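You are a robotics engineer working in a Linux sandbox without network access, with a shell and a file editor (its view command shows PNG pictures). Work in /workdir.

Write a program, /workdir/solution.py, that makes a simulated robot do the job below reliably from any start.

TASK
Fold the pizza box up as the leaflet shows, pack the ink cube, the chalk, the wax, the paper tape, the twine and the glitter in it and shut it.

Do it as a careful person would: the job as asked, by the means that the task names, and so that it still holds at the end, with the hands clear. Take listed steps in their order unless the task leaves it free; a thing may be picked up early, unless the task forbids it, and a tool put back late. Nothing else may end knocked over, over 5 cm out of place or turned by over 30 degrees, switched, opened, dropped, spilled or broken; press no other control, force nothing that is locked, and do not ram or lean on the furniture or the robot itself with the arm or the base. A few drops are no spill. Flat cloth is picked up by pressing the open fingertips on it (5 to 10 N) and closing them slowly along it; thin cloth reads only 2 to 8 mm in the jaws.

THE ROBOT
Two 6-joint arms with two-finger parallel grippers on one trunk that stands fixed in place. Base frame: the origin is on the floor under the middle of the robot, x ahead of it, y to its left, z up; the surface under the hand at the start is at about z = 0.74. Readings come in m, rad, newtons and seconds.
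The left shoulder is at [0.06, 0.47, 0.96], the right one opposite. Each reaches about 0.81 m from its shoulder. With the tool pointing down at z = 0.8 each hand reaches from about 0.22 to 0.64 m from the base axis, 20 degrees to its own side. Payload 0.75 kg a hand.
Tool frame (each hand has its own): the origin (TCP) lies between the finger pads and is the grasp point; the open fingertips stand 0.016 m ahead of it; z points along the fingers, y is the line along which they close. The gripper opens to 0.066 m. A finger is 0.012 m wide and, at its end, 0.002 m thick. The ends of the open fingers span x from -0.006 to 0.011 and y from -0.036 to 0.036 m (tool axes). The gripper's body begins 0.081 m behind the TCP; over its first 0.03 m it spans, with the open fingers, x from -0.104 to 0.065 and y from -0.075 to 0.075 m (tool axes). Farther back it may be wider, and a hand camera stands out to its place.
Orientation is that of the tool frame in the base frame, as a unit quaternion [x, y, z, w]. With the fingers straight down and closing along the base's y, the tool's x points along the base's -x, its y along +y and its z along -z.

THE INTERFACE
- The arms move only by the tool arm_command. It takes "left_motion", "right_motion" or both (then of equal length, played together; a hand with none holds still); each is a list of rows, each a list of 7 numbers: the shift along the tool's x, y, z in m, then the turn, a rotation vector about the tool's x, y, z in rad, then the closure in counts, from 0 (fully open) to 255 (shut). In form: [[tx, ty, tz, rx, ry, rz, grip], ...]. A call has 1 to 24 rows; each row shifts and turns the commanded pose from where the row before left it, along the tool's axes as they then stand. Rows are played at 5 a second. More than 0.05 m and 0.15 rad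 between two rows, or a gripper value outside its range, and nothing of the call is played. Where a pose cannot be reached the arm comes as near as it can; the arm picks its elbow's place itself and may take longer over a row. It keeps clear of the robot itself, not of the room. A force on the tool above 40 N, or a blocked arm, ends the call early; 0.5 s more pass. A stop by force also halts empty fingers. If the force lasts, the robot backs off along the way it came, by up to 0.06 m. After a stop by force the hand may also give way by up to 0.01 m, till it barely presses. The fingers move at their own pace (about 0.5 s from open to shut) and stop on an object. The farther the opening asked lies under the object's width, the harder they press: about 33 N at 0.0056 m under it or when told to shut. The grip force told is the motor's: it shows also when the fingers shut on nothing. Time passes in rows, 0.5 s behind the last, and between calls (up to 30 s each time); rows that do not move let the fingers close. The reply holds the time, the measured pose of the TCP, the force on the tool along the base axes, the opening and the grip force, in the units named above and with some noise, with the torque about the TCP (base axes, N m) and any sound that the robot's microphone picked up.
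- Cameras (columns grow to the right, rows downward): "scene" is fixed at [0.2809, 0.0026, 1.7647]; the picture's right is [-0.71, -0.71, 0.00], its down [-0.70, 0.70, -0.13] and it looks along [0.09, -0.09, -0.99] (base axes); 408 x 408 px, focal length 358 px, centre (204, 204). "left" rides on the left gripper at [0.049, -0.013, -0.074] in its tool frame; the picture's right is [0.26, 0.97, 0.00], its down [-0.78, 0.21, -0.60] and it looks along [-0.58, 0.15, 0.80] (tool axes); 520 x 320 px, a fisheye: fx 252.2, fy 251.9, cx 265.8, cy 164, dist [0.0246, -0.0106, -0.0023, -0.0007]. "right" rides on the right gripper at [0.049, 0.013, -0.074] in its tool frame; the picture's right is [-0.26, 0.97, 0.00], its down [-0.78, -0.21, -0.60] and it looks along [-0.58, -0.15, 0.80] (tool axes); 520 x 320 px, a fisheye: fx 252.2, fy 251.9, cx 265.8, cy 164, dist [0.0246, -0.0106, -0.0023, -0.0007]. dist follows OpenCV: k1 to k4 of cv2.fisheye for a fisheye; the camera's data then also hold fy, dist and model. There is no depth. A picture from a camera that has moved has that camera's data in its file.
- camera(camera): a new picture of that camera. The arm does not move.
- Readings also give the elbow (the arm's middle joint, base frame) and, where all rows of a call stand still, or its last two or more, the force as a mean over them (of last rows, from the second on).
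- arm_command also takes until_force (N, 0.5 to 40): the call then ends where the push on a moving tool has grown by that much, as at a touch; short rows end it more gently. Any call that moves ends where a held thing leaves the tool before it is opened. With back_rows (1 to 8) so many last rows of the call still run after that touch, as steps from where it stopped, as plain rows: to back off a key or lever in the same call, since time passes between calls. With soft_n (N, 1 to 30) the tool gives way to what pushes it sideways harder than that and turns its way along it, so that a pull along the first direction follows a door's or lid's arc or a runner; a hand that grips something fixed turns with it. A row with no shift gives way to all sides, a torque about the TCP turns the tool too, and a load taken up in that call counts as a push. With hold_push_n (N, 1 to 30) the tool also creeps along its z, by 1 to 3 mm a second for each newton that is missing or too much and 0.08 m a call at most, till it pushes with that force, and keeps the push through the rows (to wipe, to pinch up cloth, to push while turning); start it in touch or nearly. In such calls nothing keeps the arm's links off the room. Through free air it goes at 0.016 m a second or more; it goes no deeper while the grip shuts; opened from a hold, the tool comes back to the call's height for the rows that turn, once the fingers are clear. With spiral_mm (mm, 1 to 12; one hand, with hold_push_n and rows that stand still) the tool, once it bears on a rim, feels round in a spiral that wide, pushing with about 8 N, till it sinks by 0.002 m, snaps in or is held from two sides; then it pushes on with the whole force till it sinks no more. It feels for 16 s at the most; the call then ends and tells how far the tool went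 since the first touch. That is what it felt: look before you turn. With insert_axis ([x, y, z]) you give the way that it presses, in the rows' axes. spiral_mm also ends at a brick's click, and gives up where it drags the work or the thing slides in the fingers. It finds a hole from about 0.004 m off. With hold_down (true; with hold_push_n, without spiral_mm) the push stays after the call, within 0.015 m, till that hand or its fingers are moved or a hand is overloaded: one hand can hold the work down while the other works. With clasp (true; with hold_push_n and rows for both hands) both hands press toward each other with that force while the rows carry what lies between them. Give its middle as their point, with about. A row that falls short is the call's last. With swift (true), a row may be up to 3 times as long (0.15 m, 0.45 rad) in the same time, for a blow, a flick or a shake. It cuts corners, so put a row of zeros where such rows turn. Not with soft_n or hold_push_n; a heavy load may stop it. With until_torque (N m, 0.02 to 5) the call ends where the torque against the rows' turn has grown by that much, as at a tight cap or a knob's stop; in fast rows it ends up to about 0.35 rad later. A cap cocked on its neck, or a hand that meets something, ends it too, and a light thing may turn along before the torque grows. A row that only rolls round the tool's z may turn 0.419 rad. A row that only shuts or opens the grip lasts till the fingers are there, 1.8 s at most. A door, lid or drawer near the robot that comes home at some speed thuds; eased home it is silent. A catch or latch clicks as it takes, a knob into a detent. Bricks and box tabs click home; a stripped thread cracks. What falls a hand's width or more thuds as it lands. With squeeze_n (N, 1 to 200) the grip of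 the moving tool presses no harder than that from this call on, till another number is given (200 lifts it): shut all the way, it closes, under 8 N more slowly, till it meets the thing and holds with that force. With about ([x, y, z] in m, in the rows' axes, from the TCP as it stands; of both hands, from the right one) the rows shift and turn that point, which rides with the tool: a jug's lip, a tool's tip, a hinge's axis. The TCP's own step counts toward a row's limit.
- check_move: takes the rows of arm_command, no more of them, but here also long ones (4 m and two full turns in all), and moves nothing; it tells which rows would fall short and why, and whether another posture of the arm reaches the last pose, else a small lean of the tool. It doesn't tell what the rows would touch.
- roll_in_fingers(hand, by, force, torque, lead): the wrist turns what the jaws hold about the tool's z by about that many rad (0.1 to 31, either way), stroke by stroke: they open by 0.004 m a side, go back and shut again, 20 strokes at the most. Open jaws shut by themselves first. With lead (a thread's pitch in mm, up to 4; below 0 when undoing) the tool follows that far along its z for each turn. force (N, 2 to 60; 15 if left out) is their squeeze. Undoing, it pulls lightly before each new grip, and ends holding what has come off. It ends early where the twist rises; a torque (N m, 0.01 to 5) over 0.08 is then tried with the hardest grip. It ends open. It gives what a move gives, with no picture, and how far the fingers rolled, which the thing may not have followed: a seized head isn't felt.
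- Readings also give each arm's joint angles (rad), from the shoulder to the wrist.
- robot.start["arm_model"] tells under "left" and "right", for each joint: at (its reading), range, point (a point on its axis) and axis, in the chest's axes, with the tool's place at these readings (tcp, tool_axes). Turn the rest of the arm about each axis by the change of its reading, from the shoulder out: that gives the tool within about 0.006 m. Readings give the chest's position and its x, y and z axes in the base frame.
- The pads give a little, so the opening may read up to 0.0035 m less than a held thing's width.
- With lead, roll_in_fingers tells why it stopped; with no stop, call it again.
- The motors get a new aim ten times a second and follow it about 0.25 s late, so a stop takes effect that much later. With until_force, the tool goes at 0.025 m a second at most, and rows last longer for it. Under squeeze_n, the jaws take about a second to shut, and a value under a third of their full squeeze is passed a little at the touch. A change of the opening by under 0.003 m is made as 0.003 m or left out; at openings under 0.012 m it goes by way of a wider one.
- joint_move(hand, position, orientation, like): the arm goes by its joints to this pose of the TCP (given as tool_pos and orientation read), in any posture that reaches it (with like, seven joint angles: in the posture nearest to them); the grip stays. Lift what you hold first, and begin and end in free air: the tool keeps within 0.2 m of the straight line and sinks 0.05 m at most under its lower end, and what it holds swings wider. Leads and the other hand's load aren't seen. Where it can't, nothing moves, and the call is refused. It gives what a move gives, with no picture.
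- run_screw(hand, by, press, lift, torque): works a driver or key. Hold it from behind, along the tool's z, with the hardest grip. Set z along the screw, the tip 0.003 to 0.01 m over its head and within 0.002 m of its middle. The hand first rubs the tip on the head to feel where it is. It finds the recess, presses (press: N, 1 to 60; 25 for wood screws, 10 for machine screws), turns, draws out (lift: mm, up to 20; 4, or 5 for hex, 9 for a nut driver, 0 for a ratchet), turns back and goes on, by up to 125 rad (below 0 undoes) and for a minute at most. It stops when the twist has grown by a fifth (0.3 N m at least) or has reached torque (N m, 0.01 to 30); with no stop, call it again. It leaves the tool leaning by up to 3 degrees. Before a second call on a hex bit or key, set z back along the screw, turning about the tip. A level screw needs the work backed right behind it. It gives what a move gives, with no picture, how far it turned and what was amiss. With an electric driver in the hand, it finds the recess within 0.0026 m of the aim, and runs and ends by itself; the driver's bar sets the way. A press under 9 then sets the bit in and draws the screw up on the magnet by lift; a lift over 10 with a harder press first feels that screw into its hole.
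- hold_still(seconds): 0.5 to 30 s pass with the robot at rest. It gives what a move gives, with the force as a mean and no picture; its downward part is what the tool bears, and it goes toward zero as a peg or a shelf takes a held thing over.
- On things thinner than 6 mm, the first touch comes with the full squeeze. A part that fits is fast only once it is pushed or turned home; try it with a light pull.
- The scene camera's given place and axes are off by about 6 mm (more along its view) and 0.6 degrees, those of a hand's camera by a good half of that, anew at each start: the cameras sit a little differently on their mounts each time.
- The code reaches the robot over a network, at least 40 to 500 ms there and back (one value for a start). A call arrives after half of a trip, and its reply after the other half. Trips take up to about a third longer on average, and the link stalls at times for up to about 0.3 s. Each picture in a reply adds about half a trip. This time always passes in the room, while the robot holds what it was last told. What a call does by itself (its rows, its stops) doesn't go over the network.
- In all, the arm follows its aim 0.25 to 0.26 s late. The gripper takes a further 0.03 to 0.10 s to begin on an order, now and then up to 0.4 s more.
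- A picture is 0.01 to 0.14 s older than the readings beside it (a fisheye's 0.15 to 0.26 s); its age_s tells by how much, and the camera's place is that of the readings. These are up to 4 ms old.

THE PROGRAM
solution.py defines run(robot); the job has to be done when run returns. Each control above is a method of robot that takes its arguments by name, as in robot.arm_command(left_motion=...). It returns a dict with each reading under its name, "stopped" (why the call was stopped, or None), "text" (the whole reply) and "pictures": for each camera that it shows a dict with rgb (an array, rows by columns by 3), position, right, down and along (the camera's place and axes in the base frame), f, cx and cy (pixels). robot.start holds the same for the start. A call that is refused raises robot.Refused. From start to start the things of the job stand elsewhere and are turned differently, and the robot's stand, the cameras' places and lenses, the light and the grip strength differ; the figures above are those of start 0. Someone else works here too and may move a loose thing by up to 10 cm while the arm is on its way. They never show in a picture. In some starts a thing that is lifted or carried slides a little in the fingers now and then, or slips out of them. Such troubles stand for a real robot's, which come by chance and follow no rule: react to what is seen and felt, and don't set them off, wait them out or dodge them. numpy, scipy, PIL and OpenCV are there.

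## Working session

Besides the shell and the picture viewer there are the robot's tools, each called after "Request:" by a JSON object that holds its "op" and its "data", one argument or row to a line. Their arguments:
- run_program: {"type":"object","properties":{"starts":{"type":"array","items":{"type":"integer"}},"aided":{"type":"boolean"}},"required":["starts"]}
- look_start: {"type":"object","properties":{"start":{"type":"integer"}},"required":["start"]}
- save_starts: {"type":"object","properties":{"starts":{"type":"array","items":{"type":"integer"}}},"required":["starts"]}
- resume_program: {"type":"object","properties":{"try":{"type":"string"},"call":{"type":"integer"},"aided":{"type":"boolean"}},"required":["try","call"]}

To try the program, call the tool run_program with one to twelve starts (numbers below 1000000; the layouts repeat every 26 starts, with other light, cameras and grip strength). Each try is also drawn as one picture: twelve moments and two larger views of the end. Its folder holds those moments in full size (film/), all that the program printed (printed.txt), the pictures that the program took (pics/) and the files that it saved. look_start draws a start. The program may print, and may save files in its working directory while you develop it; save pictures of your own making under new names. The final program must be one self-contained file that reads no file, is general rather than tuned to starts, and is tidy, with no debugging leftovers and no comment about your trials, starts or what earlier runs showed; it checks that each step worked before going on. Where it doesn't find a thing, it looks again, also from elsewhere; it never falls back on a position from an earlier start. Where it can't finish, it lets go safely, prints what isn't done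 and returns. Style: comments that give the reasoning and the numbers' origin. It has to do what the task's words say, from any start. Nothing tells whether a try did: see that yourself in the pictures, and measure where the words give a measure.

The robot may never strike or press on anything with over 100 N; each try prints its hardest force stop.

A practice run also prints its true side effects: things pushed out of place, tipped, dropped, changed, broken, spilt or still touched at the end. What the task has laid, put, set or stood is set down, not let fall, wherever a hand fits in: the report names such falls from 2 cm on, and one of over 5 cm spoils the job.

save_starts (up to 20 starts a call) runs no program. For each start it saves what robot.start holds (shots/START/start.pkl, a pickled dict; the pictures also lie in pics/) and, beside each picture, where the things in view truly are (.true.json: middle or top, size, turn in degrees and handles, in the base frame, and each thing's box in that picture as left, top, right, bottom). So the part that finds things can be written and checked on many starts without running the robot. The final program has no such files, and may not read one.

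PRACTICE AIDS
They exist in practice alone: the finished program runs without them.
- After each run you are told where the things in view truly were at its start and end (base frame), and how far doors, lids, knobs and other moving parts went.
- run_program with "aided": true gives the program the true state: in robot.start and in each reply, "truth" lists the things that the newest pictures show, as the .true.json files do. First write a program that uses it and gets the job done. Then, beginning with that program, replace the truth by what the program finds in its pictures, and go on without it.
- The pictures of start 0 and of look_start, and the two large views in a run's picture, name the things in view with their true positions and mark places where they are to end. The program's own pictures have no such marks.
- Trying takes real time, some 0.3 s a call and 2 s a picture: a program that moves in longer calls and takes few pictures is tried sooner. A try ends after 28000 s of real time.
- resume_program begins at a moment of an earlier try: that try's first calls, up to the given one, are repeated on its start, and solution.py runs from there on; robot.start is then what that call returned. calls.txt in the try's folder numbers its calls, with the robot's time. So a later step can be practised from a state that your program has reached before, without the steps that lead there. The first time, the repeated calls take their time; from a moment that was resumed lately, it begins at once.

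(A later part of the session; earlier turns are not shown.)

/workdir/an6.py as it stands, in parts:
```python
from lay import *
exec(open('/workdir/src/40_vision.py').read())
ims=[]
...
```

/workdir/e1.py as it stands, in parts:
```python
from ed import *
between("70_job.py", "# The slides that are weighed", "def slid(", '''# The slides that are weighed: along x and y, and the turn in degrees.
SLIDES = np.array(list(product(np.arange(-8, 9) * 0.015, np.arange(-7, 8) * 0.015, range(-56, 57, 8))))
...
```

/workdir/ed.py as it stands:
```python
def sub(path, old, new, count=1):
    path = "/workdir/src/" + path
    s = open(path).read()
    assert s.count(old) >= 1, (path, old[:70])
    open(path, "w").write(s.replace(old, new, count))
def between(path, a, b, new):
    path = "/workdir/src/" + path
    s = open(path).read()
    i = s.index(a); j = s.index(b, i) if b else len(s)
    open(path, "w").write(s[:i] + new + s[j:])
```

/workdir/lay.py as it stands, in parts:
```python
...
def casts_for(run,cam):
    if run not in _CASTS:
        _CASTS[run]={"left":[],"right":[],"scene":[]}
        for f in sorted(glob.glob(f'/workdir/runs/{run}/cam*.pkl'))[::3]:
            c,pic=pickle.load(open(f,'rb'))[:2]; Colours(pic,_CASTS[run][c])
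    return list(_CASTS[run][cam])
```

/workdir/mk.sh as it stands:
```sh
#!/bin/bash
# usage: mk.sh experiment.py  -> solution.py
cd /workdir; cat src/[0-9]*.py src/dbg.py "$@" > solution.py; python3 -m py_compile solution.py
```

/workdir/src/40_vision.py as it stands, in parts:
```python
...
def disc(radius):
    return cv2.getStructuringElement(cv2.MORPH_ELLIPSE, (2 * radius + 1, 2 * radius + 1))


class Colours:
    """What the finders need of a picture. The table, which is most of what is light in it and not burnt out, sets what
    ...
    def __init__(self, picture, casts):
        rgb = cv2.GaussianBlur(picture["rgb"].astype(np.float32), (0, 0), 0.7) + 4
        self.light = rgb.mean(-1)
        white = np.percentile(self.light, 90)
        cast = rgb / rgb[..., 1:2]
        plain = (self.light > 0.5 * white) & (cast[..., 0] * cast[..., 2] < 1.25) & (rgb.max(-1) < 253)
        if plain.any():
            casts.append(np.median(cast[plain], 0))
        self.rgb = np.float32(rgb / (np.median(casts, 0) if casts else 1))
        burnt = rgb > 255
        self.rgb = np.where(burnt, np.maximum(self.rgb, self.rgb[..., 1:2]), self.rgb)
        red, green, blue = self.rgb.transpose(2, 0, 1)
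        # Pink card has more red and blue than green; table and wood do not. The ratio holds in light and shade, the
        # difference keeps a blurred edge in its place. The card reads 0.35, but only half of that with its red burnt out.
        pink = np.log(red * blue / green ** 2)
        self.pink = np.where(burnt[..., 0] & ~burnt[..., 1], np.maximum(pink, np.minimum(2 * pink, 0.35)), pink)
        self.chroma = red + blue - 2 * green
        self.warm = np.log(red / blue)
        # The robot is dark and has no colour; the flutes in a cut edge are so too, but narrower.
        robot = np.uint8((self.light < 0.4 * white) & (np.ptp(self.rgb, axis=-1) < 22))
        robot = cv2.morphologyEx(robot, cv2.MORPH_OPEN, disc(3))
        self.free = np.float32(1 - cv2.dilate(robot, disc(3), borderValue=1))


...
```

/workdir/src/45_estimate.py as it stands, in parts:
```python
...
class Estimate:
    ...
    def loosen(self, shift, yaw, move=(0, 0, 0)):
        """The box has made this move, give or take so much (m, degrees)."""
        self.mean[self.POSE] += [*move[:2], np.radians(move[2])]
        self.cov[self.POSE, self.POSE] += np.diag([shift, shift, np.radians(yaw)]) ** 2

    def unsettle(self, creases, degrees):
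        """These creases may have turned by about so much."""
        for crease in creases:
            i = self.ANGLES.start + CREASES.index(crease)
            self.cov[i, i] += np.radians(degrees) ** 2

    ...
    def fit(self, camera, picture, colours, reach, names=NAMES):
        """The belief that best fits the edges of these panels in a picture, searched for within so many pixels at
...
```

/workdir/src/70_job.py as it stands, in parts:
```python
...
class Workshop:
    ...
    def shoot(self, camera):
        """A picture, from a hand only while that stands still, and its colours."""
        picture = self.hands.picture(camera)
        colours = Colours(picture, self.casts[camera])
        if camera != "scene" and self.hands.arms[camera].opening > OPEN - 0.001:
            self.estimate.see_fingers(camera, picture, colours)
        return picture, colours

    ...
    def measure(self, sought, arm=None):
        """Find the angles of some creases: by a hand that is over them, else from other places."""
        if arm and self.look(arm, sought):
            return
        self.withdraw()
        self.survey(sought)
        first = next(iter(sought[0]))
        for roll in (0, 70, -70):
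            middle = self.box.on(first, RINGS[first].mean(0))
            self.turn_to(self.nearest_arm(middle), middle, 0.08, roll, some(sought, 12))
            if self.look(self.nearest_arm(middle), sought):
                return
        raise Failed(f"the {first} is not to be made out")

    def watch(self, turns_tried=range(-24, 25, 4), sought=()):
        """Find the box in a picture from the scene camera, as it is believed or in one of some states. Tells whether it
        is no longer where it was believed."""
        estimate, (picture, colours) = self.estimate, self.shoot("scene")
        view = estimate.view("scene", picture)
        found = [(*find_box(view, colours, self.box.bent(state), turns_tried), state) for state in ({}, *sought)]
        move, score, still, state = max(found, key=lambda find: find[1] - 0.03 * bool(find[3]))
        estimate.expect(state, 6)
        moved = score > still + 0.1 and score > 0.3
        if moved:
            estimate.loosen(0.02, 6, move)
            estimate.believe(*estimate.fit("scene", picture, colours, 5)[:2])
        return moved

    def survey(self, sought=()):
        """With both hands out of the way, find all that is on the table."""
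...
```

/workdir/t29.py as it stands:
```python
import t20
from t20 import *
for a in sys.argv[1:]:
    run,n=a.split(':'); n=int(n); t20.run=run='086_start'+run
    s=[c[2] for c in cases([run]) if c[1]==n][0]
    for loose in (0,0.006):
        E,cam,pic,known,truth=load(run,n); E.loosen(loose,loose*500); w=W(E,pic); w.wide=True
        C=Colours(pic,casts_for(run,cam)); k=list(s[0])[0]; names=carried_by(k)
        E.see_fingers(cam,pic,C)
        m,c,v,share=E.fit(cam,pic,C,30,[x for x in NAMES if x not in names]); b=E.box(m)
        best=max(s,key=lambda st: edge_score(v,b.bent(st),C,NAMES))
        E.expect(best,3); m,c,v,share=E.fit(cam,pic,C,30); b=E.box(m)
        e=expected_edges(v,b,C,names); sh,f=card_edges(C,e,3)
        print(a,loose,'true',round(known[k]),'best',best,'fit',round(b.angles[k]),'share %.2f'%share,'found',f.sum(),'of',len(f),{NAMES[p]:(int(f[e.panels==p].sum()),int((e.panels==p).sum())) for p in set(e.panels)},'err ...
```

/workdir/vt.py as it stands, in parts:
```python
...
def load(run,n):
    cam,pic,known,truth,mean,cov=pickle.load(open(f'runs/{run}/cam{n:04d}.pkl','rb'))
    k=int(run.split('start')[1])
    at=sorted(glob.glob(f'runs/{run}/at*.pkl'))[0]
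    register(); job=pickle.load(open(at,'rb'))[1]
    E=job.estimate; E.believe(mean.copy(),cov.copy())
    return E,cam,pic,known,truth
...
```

```bash
cd /workdir; export OMP_NUM_THREADS=1 OPENBLAS_NUM_THREADS=1; python3 t29.py 1:112 1:115 1:123 1:125 1:128 1:136 2>&1 | tail -20; python3 t28.py 1:112 1:115 1:125
```

```text
1:112 0 true 28 best {'side-': 20} fit 20 share 0.73 found 8 of 37 {'front ear-': (3, 15), 'back ear-': (5, 22)} err [1. 5.]
1:112 0.006 true 28 best {'side-': 20} fit 23 share 0.74 found 14 of 37 {'front ear-': (5, 15), 'back ear-': (9, 22)} err [1. 5.]
1:115 0 true 28 best {'side-': 84} fit 84 share 0.70 found 0 of 32 {'side-': (0, 25), 'front ear-': (0, 7)} err [1. 5.]
1:115 0.006 true 28 best {'side-': 8} fit 9 share 0.78 found 58 of 75 {'side-': (32, 34), 'front ear-': (18, 28), 'back ear-': (8, 13)} err [0. 2.]
1:123 0 true 28 best {'side-': 12} fit 12 share 0.69 found 1 of 27 {'front ear-': (0, 11), 'back ear-': (1, 16)} err [1. 5.]
1:123 0.006 true 28 best {'side-': 24} fit 24 share 0.74 found 2 of 24 {'front ear-': (1, 10), 'back ear-': (1, 14)} err [2. 3.]
1:125 0 true 28 best {'side-': 20} fit 20 share 0.74 found 8 of 35 {'front ear-': (3, 15), 'back ear-': (5, 20)} err [1. 5.]
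1:125 0.006 true 28 best {'side-': 28} fit 28 share 0.75 found 15 of 35 {'front ear-': (5, 14), 'back ear-': (10, 21)} err [1. 2.]
1:128 0 true 28 best {'side-': 84} fit 84 share 0.71 found 0 of 33 {'side-': (0, 26), 'front ear-': (0, 7)} err [1. 5.]
1:128 0.006 true 28 best {'side-': 8} fit 9 share 0.77 found 58 of 76 {'side-': (32, 34), 'front ear-': (18, 28), 'back ear-': (8, 14)} err [0. 2.]
1:136 0 true 28 best {'side-': 28} fit 28 share 0.84 found 1 of 16 {'side-': (0, 2), 'front ear-': (0, 9), 'back ear-': (1, 5)} err [1. 2.]
1:136 0.006 true 28 best {'side-': 28} fit 28 share 0.83 found 1 of 18 {'side-': (0, 3), 'front ear-': (0, 10), 'back ear-': (1, 5)} err [1. 3.]
1:112 0 False 28 3 own -18 err [1. 5.] [7, 10, 12, 14, 6, 6, 2, 6, -39, -28, -35, -27, -27, -29]
1:112 0.006 True 28 23 own -18 err [0. 6.] [7, 10, 14, 13, 6, 5, 2, 5, -40, -27, -35, -26, -27, -29]
1:115 0 False 28 3 own -15 err [1. 5.] [-5, 0, -11, -1, -2, 1, -2, -1, 3, 4, 6, 6, -12, -11]
1:115 0.006 True 28 9 own -11 err [0. 4.] [-8, 6, 8, 0, -4, 0, -6, -5, -1, 0, 2, 2, -16, -15]
1:125 0 False 28 6 own -20 err [1. 5.] [10, 13, 15, 11, 9, 6, 4, 9, -36, -25, -34, -27, -25, -31]
1:125 0.006 True 28 28 own 8 err [0. 2.] [-16, -14, -12, -3, -6, -13, -17, -26, -20, -66, -69, -57, -54, -54]
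```

View /workdir/v/a.png

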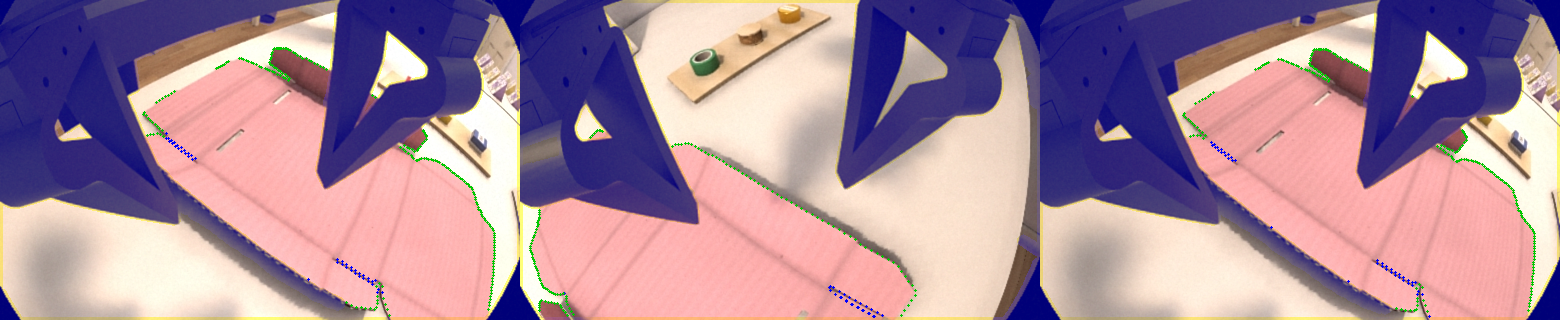

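```bash
cd /workdir; export OMP_NUM_THREADS=1 OPENBLAS_NUM_THREADS=1; cat vt.py | head -60; cat > t30.py <<'EOF'
import t20
from t20 import *
ims=[]
for a in sys.argv[1:]:
    run,n=a.split(':'); n=int(n); t20.run=run='086_start'+run
    E,cam,pic,known,truth=load(run,n); C=Colours(pic,casts_for(run,cam))
    white=np.percentile(C.light,90)
    rel=np.clip(C.light/white/0.5,0,1)
    im=cv2.applyColorMap(np.uint8(rel*255),cv2.COLORMAP_JET)
    ims.append(np.vstack([pic['rgb'][::-1,::-1,::-1],im[::-1,::-1]]))
cv2.imwrite('v/a.png',np.hstack(ims))
EOF
python3 t30.py 1:112 1:136 1:110
```

```text
from lay import *
def load(run,n):
    cam,pic,known,truth,mean,cov=pickle.load(open(f'runs/{run}/cam{n:04d}.pkl','rb'))
    k=int(run.split('start')[1])
    at=sorted(glob.glob(f'runs/{run}/at*.pkl'))[0]
    register(); job=pickle.load(open(at,'rb'))[1]
    E=job.estimate; E.believe(mean.copy(),cov.copy())
    return E,cam,pic,known,truth
def with_truth(E,known,spread=1):
    E.expect({k:v for k,v in known.items() if k in CREASES},spread)
if __name__=="__main__":
    ims=[]
    for a in sys.argv[2:]:
        run,n=a.split(':'); E,cam,pic,known,truth=load(run,int(n))
        with_truth(E,known); C=Colours(pic,casts_for(run,cam))
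        mean,cov,view,share=E.fit(cam,pic,C,30)
        e=expected_edges(view,E.box(mean),C); sh,f=card_edges(C,e,3)
        im=cv2.resize(pic["rgb"][...,::-1],None,fx=1.5,fy=1.5,interpolation=cv2.INTER_CUBIC)
        for u,ok in zip(e.uv,f): cv2.circle(im,tuple(np.round((u+.5)*1.5-.5).astype(int)),1,(0,200,0) if ok else (255,0,0),-1)
        im=im[::-1,::-1].copy(); cv2.putText(im,a+" %.2f"%share,(3,14),0,0.5,(0,0,255),1); ims.append(im)
        print(a,share,{short(k):(round(known.get(k,0)),round(v)) for k,v in E.box(mean).angles.items() if abs(v)>2 or abs(known.get(k,0))>2})
    while len(ims)%2: ims.append(ims[0]*0)
    cv2.imwrite(sys.argv[1],np.vstack([np.hstack(ims[i:i+2]) for i in range(0,len(ims),2)]))
```

View /workdir/v/a.png

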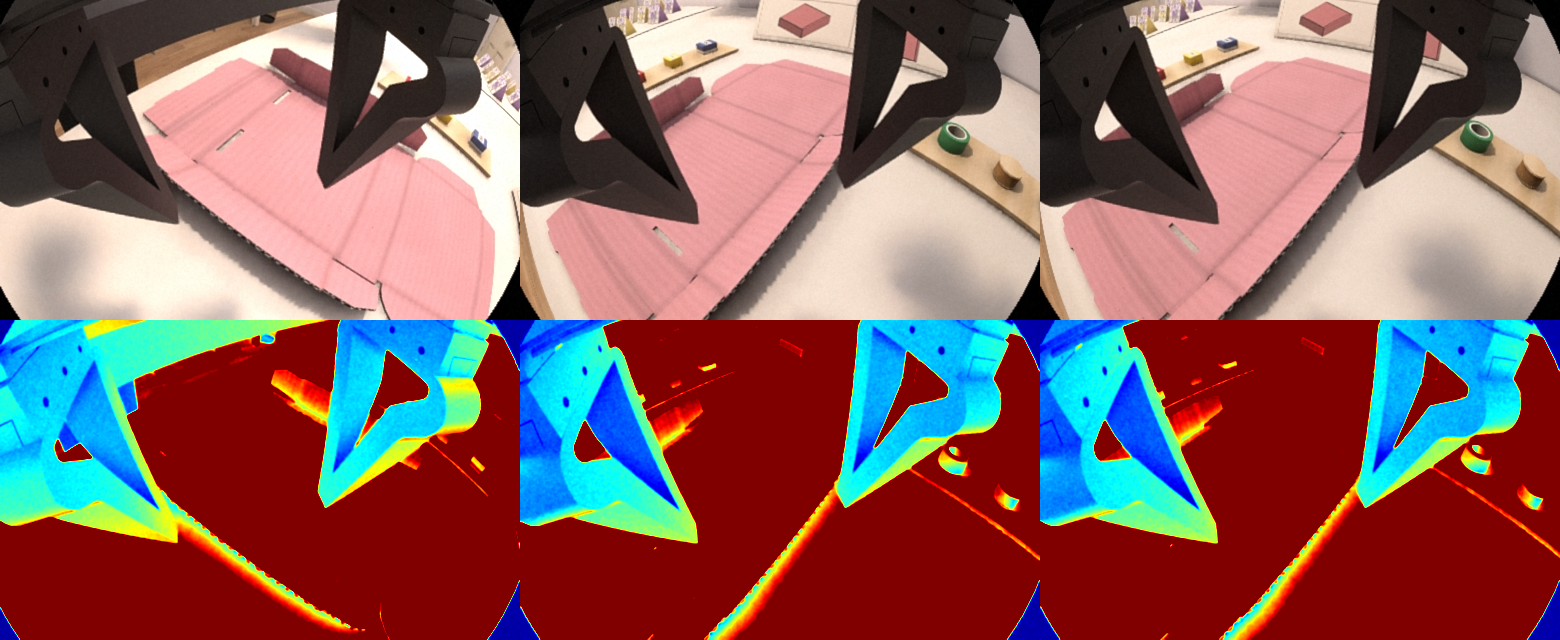

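```bash
cd /workdir; export OMP_NUM_THREADS=1 OPENBLAS_NUM_THREADS=1; python3 - <<'EOF'
from ed import *
sub('40_vision.py','''        # The robot is dark and has no colour; the flutes in a cut edge are so too, but narrower.
        robot = np.uint8((self.light < 0.4 * white) & (np.ptp(self.rgb, axis=-1) < 22))
        robot = cv2.morphologyEx(robot, cv2.MORPH_OPEN, disc(3))
''','''        # The robot is dark and has no colour. So are the flutes in a cut edge and the shadow under it, but they form a
        # narrow strip, whereas all narrow parts of the robot lie near broad ones.
        dark = np.uint8((self.light < 0.4 * white) & (np.ptp(self.rgb, axis=-1) < 22))
        narrow, broad = (cv2.morphologyEx(dark, cv2.MORPH_OPEN, disc(radius)) for radius in (3, 8))
        robot = narrow & cv2.dilate(broad, disc(20))
''')
EOF
python3 t29.py 1:110 1:112 1:115 1:123 1:125 1:128 1:136 2>&1 | tail -20;  (python3 t20.py 0 '086_*' > /tmp/a0 2>&1 & python3 t20.py 1 '086_*' > /tmp/a1 2>&1; wait); cat /tmp/a0 /tmp/a1
```

```text
1:110 0 true 28 best {'side-': 20} fit 21 share 0.74 found 19 of 44 {'side-': (18, 18), 'front ear-': (0, 10), 'back ear-': (1, 16)} err [1. 5.]
1:110 0.006 true 28 best {'side-': 24} fit 24 share 0.78 found 19 of 42 {'side-': (18, 18), 'front ear-': (0, 10), 'back ear-': (1, 14)} err [1. 4.]
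1:112 0 true 28 best {'side-': 24} fit 23 share 0.78 found 36 of 63 {'side-': (21, 21), 'front ear-': (3, 15), 'back ear-': (12, 27)} err [1. 5.]
1:112 0.006 true 28 best {'side-': 24} fit 26 share 0.77 found 41 of 62 {'side-': (21, 21), 'front ear-': (4, 14), 'back ear-': (16, 27)} err [2. 3.]
1:115 0 true 28 best {'side-': 84} fit 84 share 0.70 found 0 of 32 {'side-': (0, 25), 'front ear-': (0, 7)} err [1. 5.]
1:115 0.006 true 28 best {'side-': 8} fit 9 share 0.78 found 58 of 75 {'side-': (32, 34), 'front ear-': (18, 28), 'back ear-': (8, 13)} err [0. 2.]
1:123 0 true 28 best {'side-': 20} fit 21 share 0.71 found 20 of 46 {'side-': (19, 19), 'front ear-': (0, 11), 'back ear-': (1, 16)} err [1. 5.]
1:123 0.006 true 28 best {'side-': 24} fit 25 share 0.77 found 20 of 41 {'side-': (18, 19), 'front ear-': (1, 10), 'back ear-': (1, 12)} err [2. 4.]
1:125 0 true 28 best {'side-': 20} fit 22 share 0.77 found 37 of 64 {'side-': (20, 21), 'front ear-': (3, 15), 'back ear-': (14, 28)} err [1. 5.]
1:125 0.006 true 28 best {'side-': 28} fit 27 share 0.77 found 42 of 62 {'side-': (21, 21), 'front ear-': (5, 14), 'back ear-': (16, 27)} err [1. 2.]
1:128 0 true 28 best {'side-': 84} fit 84 share 0.71 found 0 of 33 {'side-': (0, 26), 'front ear-': (0, 7)} err [1. 5.]
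1:128 0.006 true 28 best {'side-': 8} fit 9 share 0.77 found 58 of 76 {'side-': (32, 34), 'front ear-': (18, 28), 'back ear-': (8, 14)} err [0. 2.]
1:136 0 true 28 best {'side-': 28} fit 26 share 0.83 found 19 of 37 {'side-': (18, 18), 'front ear-': (0, 9), 'back ear-': (1, 10)} err [1. 2.]
1:136 0.006 true 28 best {'side-': 28} fit 26 share 0.83 found 18 of 37 {'side-': (17, 18), 'front ear-': (0, 9), 'back ear-': (1, 10)} err [1. 3.]
086_start0 353 S False {'w+': (96, 7)} pos 1.1
086_start1 123 S True {'s-': (28, 21)} pos 5.4
086_start1 128 S False {'s-': (28, 6)} pos 5.5
086_start1 286 S True {'front': (0, 8), 'top': (16, 0), 'inner': (0, 2)} pos 2.7
086_start19 186 S False {'fe-': (-23, -9)} pos 8.0
086_start2 399 S False {'w+': (96, 7)} pos 2.6
086_start2 444 L True {'flap': (6, 15)} pos 0.6
086_start3 208 L True {'front': (0, 4), 'top': (15, 2)} pos 1.8
086_start7 104 S True {'s+': (31, 24)} pos 7.0
S 60 of 64 err 50/90/max [ 0.5  4.4 16.2]
L 18 of 18 err 50/90/max [ 3.1  7.7 12.4]
086_start1 110 S True {'s-': (28, 21)} pos 5.2
086_start1 115 S False {'s-': (28, 3)} pos 5.2
086_start1 125 S True {'s-': (28, 22)} pos 5.2
086_start12 272 S True {'front': (0, 8), 'top': (17, 0), 'inner': (0, 2)} pos 8.5
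086_start15 581 S True {'back': (87, 87), 'lid': (96, 90), 'flap': (83, 88)} pos 2.1
S 64 of 65 err 50/90/max [ 0.7  3.8 16.6]
L 17 of 17 err 50/90/max [1.8 5.3 8.1]
```

```bash
cd /workdir; export OMP_NUM_THREADS=1 OPENBLAS_NUM_THREADS=1; python3 - <<'EOF'
from ed import *
sub('70_job.py','''        self.survey(sought)
        first = next(iter(sought[0]))
''','''        self.survey(sought)
        self.estimate.loosen(0.003, 1)                   # from above, a wrong angle passes for a shift of the box
        first = next(iter(sought[0]))
''')
sub('70_job.py','''        estimate, (picture, colours) = self.estimate, self.shoot("scene")
        mean, cov, view, share = estimate.fit("scene", picture, colours, 5)
''','''        estimate, (picture, colours) = self.estimate, self.shoot("scene")
        estimate.unsettle(sought[0] if sought else [], 10)
        mean, cov, view, share = estimate.fit("scene", picture, colours, 5)
''')
EOF
./mk.sh; (timeout 500 python3 fake.py 1 3 > /tmp/a0 2>&1 & timeout 500 python3 fake.py 7 19 > /tmp/a1 2>&1; wait); tail -30 /tmp/a0 /tmp/a1 | cut -c1-200
```

```text
tail: option used in invalid context -- 3
```

```bash
cd /workdir; for f in /tmp/a0 /tmp/a1; do tail -n 30 $f | cut -c1-200; done; cat fake.py
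```

```text
 1 [375 51 18] s+L0.9 [375 66 2] s-R1.3 fe+L0.8 be+L0.7 fe-R0.9 [345 6 10] be-R0.9 [450 36 18] frontR1.2 frontR1.0 [330 36 2] w+L0.8 w-R1.1 [270 81 2] flapL0.8 [345 66 2] backL1.3 [330 -9 -6] backR0.9
 3 [345 -82 -6] s-R0.6 s+L1.5 fe-R1.0 be-R0.9 fe+L0.8 [345 -37 2] be+L0.9 [375 38 -38] frontL1.0 [390 8 -22] frontL1.0 [285 -22 -6] w-R0.6 w+L1.0 flapR1.0 [345 -7 -6] backL1.0 backR0.9 inL2/0 chL5/15 
 7 [312 -66 37] s-R1.3 [327 -81 -3] s+L1.4 [342 -21 -3] fe-R0.8 be-R0.9 fe+L0.8 be+L1.1 [387 -36 37] frontR1.2 frontR0.9 [282 -6 -3] w-R0.5 w+L1.5 flapR1.3 [342 -21 -3] backL1.3 [327 -6 -3] backR0.8 i
19 [345 -93 17] s+L0.9 [360 -33 -7] s-R1.3 fe+L0.8 [330 -48 1] be+L1.0 fe-R1.4 be-R1.1 [420 -78 1] frontL1.2 [420 -48 -7] frontL0.7 [300 -48 1] w+L0.7 w-R1.3 [285 -78 -7] flapR0.8 [330 -48 1] backR1.2
from lay import *
class Rob:
    class Refused(Exception): pass
    def __init__(s,start): s.start=start; s.n=0; s.rows=0
    def arm_command(s,**k):
        s.n+=1; m=[v for n,v in k.items() if n.endswith('_motion')]
        assert len({len(x) for x in m})==1 and 1<=len(m[0])<=24
        for x in m:
            x=np.array(x); assert (np.linalg.norm(x[:,:3],axis=1)<0.05).all() and (np.linalg.norm(x[:,3:6],axis=1)<0.15).all()
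        s.rows+=len(m[0]); return {"stopped":None,"text":""}
    def joint_move(s,**k): s.n+=1; return {}
    def hold_still(s,**k): s.n+=1; return {}
AFTER={"side":84,"front ear":86,"back ear":86,"wing":95,"flap":63,"back":43}
class Fake(Job):
    def __init__(s,robot):
        super().__init__(Rob(robot.start)); H=s.hands; s.size=0.003
        def take(r):
            for a in s.arms: a.q=a.wanted.copy(); a.opening=max(a.width,s.size); a.force=UP*28
            H.heard="click"
            return r
        H.take=take
    def look(s,arm,sought=None,reach=0):
        s.hands.robot.n+=1
        if sought:
            k=list(sought[0])
            if sought is RAISED: s.estimate.expect(dict(front=49,top=23,inner=3),1)
            elif k==FRONT: s.estimate.expect(dict.fromkeys(k,90),1)
            elif k[:2]==["back","lid"]: s.estimate.expect(dict.fromkeys(k,90),1)
            else: s.estimate.expect({k[0]:AFTER[k[0].strip("+-")]},1)
        return True
    def watch(s,*a): s.hands.robot.n+=1; return False
    def survey(s,*a):
        for a in s.arms: s.park(a)
    def glance(s,arm): return None,None
    def sight(s,v,c,thing,near,r):
        if r==0.05: s.note(thing,Sighting(1,near,s.box.yaw))
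        return True
    def slide(s,move):
        super().slide(move); b=s.box; s.log+=" [%.0f %.0f %.0f%s]"%(b.origin[0]*1000,b.origin[1]*1000,b.yaw," b%d"%(move.bow*1000) if move.bow else "")
    def arrange(s,st,**k):
        p=super().arrange(st,**k); s.log+=" %s%s%.1f"%(short(p.stroke.name),p.stroke.arm.name[0].upper(),p.total); return p
    def pick(s,thing,e):
        s.size=e.grasp.width-0.009; super().pick(thing,e); s.size=0.003
        s.log+=" %s%s%s/%d"%(thing.name[:2],e.arm.name[0].upper(),SLOTS.index(e.slot),np.degrees(np.arccos(-e.grasp.R[2,2]))+.5)
    TRIES=1
if __name__=="__main__":
  for i in map(int,sys.argv[1:]):
    W=shop(i,Fake); W.log="%2d [%.0f %.0f %.0f]"%(i,*W.box.origin[:2]*1000,W.box.yaw); t0=time.time()
    left=W.do()
    print(W.log,"| left",len(left),"calls",W.hands.robot.n,"rows",W.hands.robot.rows,"%.0fs"%(time.time()-t0),flush=True)
```

```bash
cd /workdir; cut -c190- /tmp/a0 /tmp/a1; ./mk.sh; cp -r src src_090
```

```text
6] backR0.9 inL2/0 chL5/15 waL1/0 paR3/30 twR0/15 glR4/0 backR0.9 | left 0 calls 543 rows 3834 91s
/0 chL5/15 waL1/15 paR0/0 twR3/0 glR4/0 backR0.8 | left 0 calls 518 rows 3718 69s
 backR0.8 inL2/0 chL5/15 waL1/0 paR0/0 twR3/0 glR4/0 backR0.8 | left 0 calls 520 rows 3588 87s
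1] backR1.2 [330 -3 -7] backR0.9 inL2/30 chL5/30 waL1/0 paR0/0 twR3/0 glR4/0 backR0.8 | left 0 calls 553 rows 4056 81s
```

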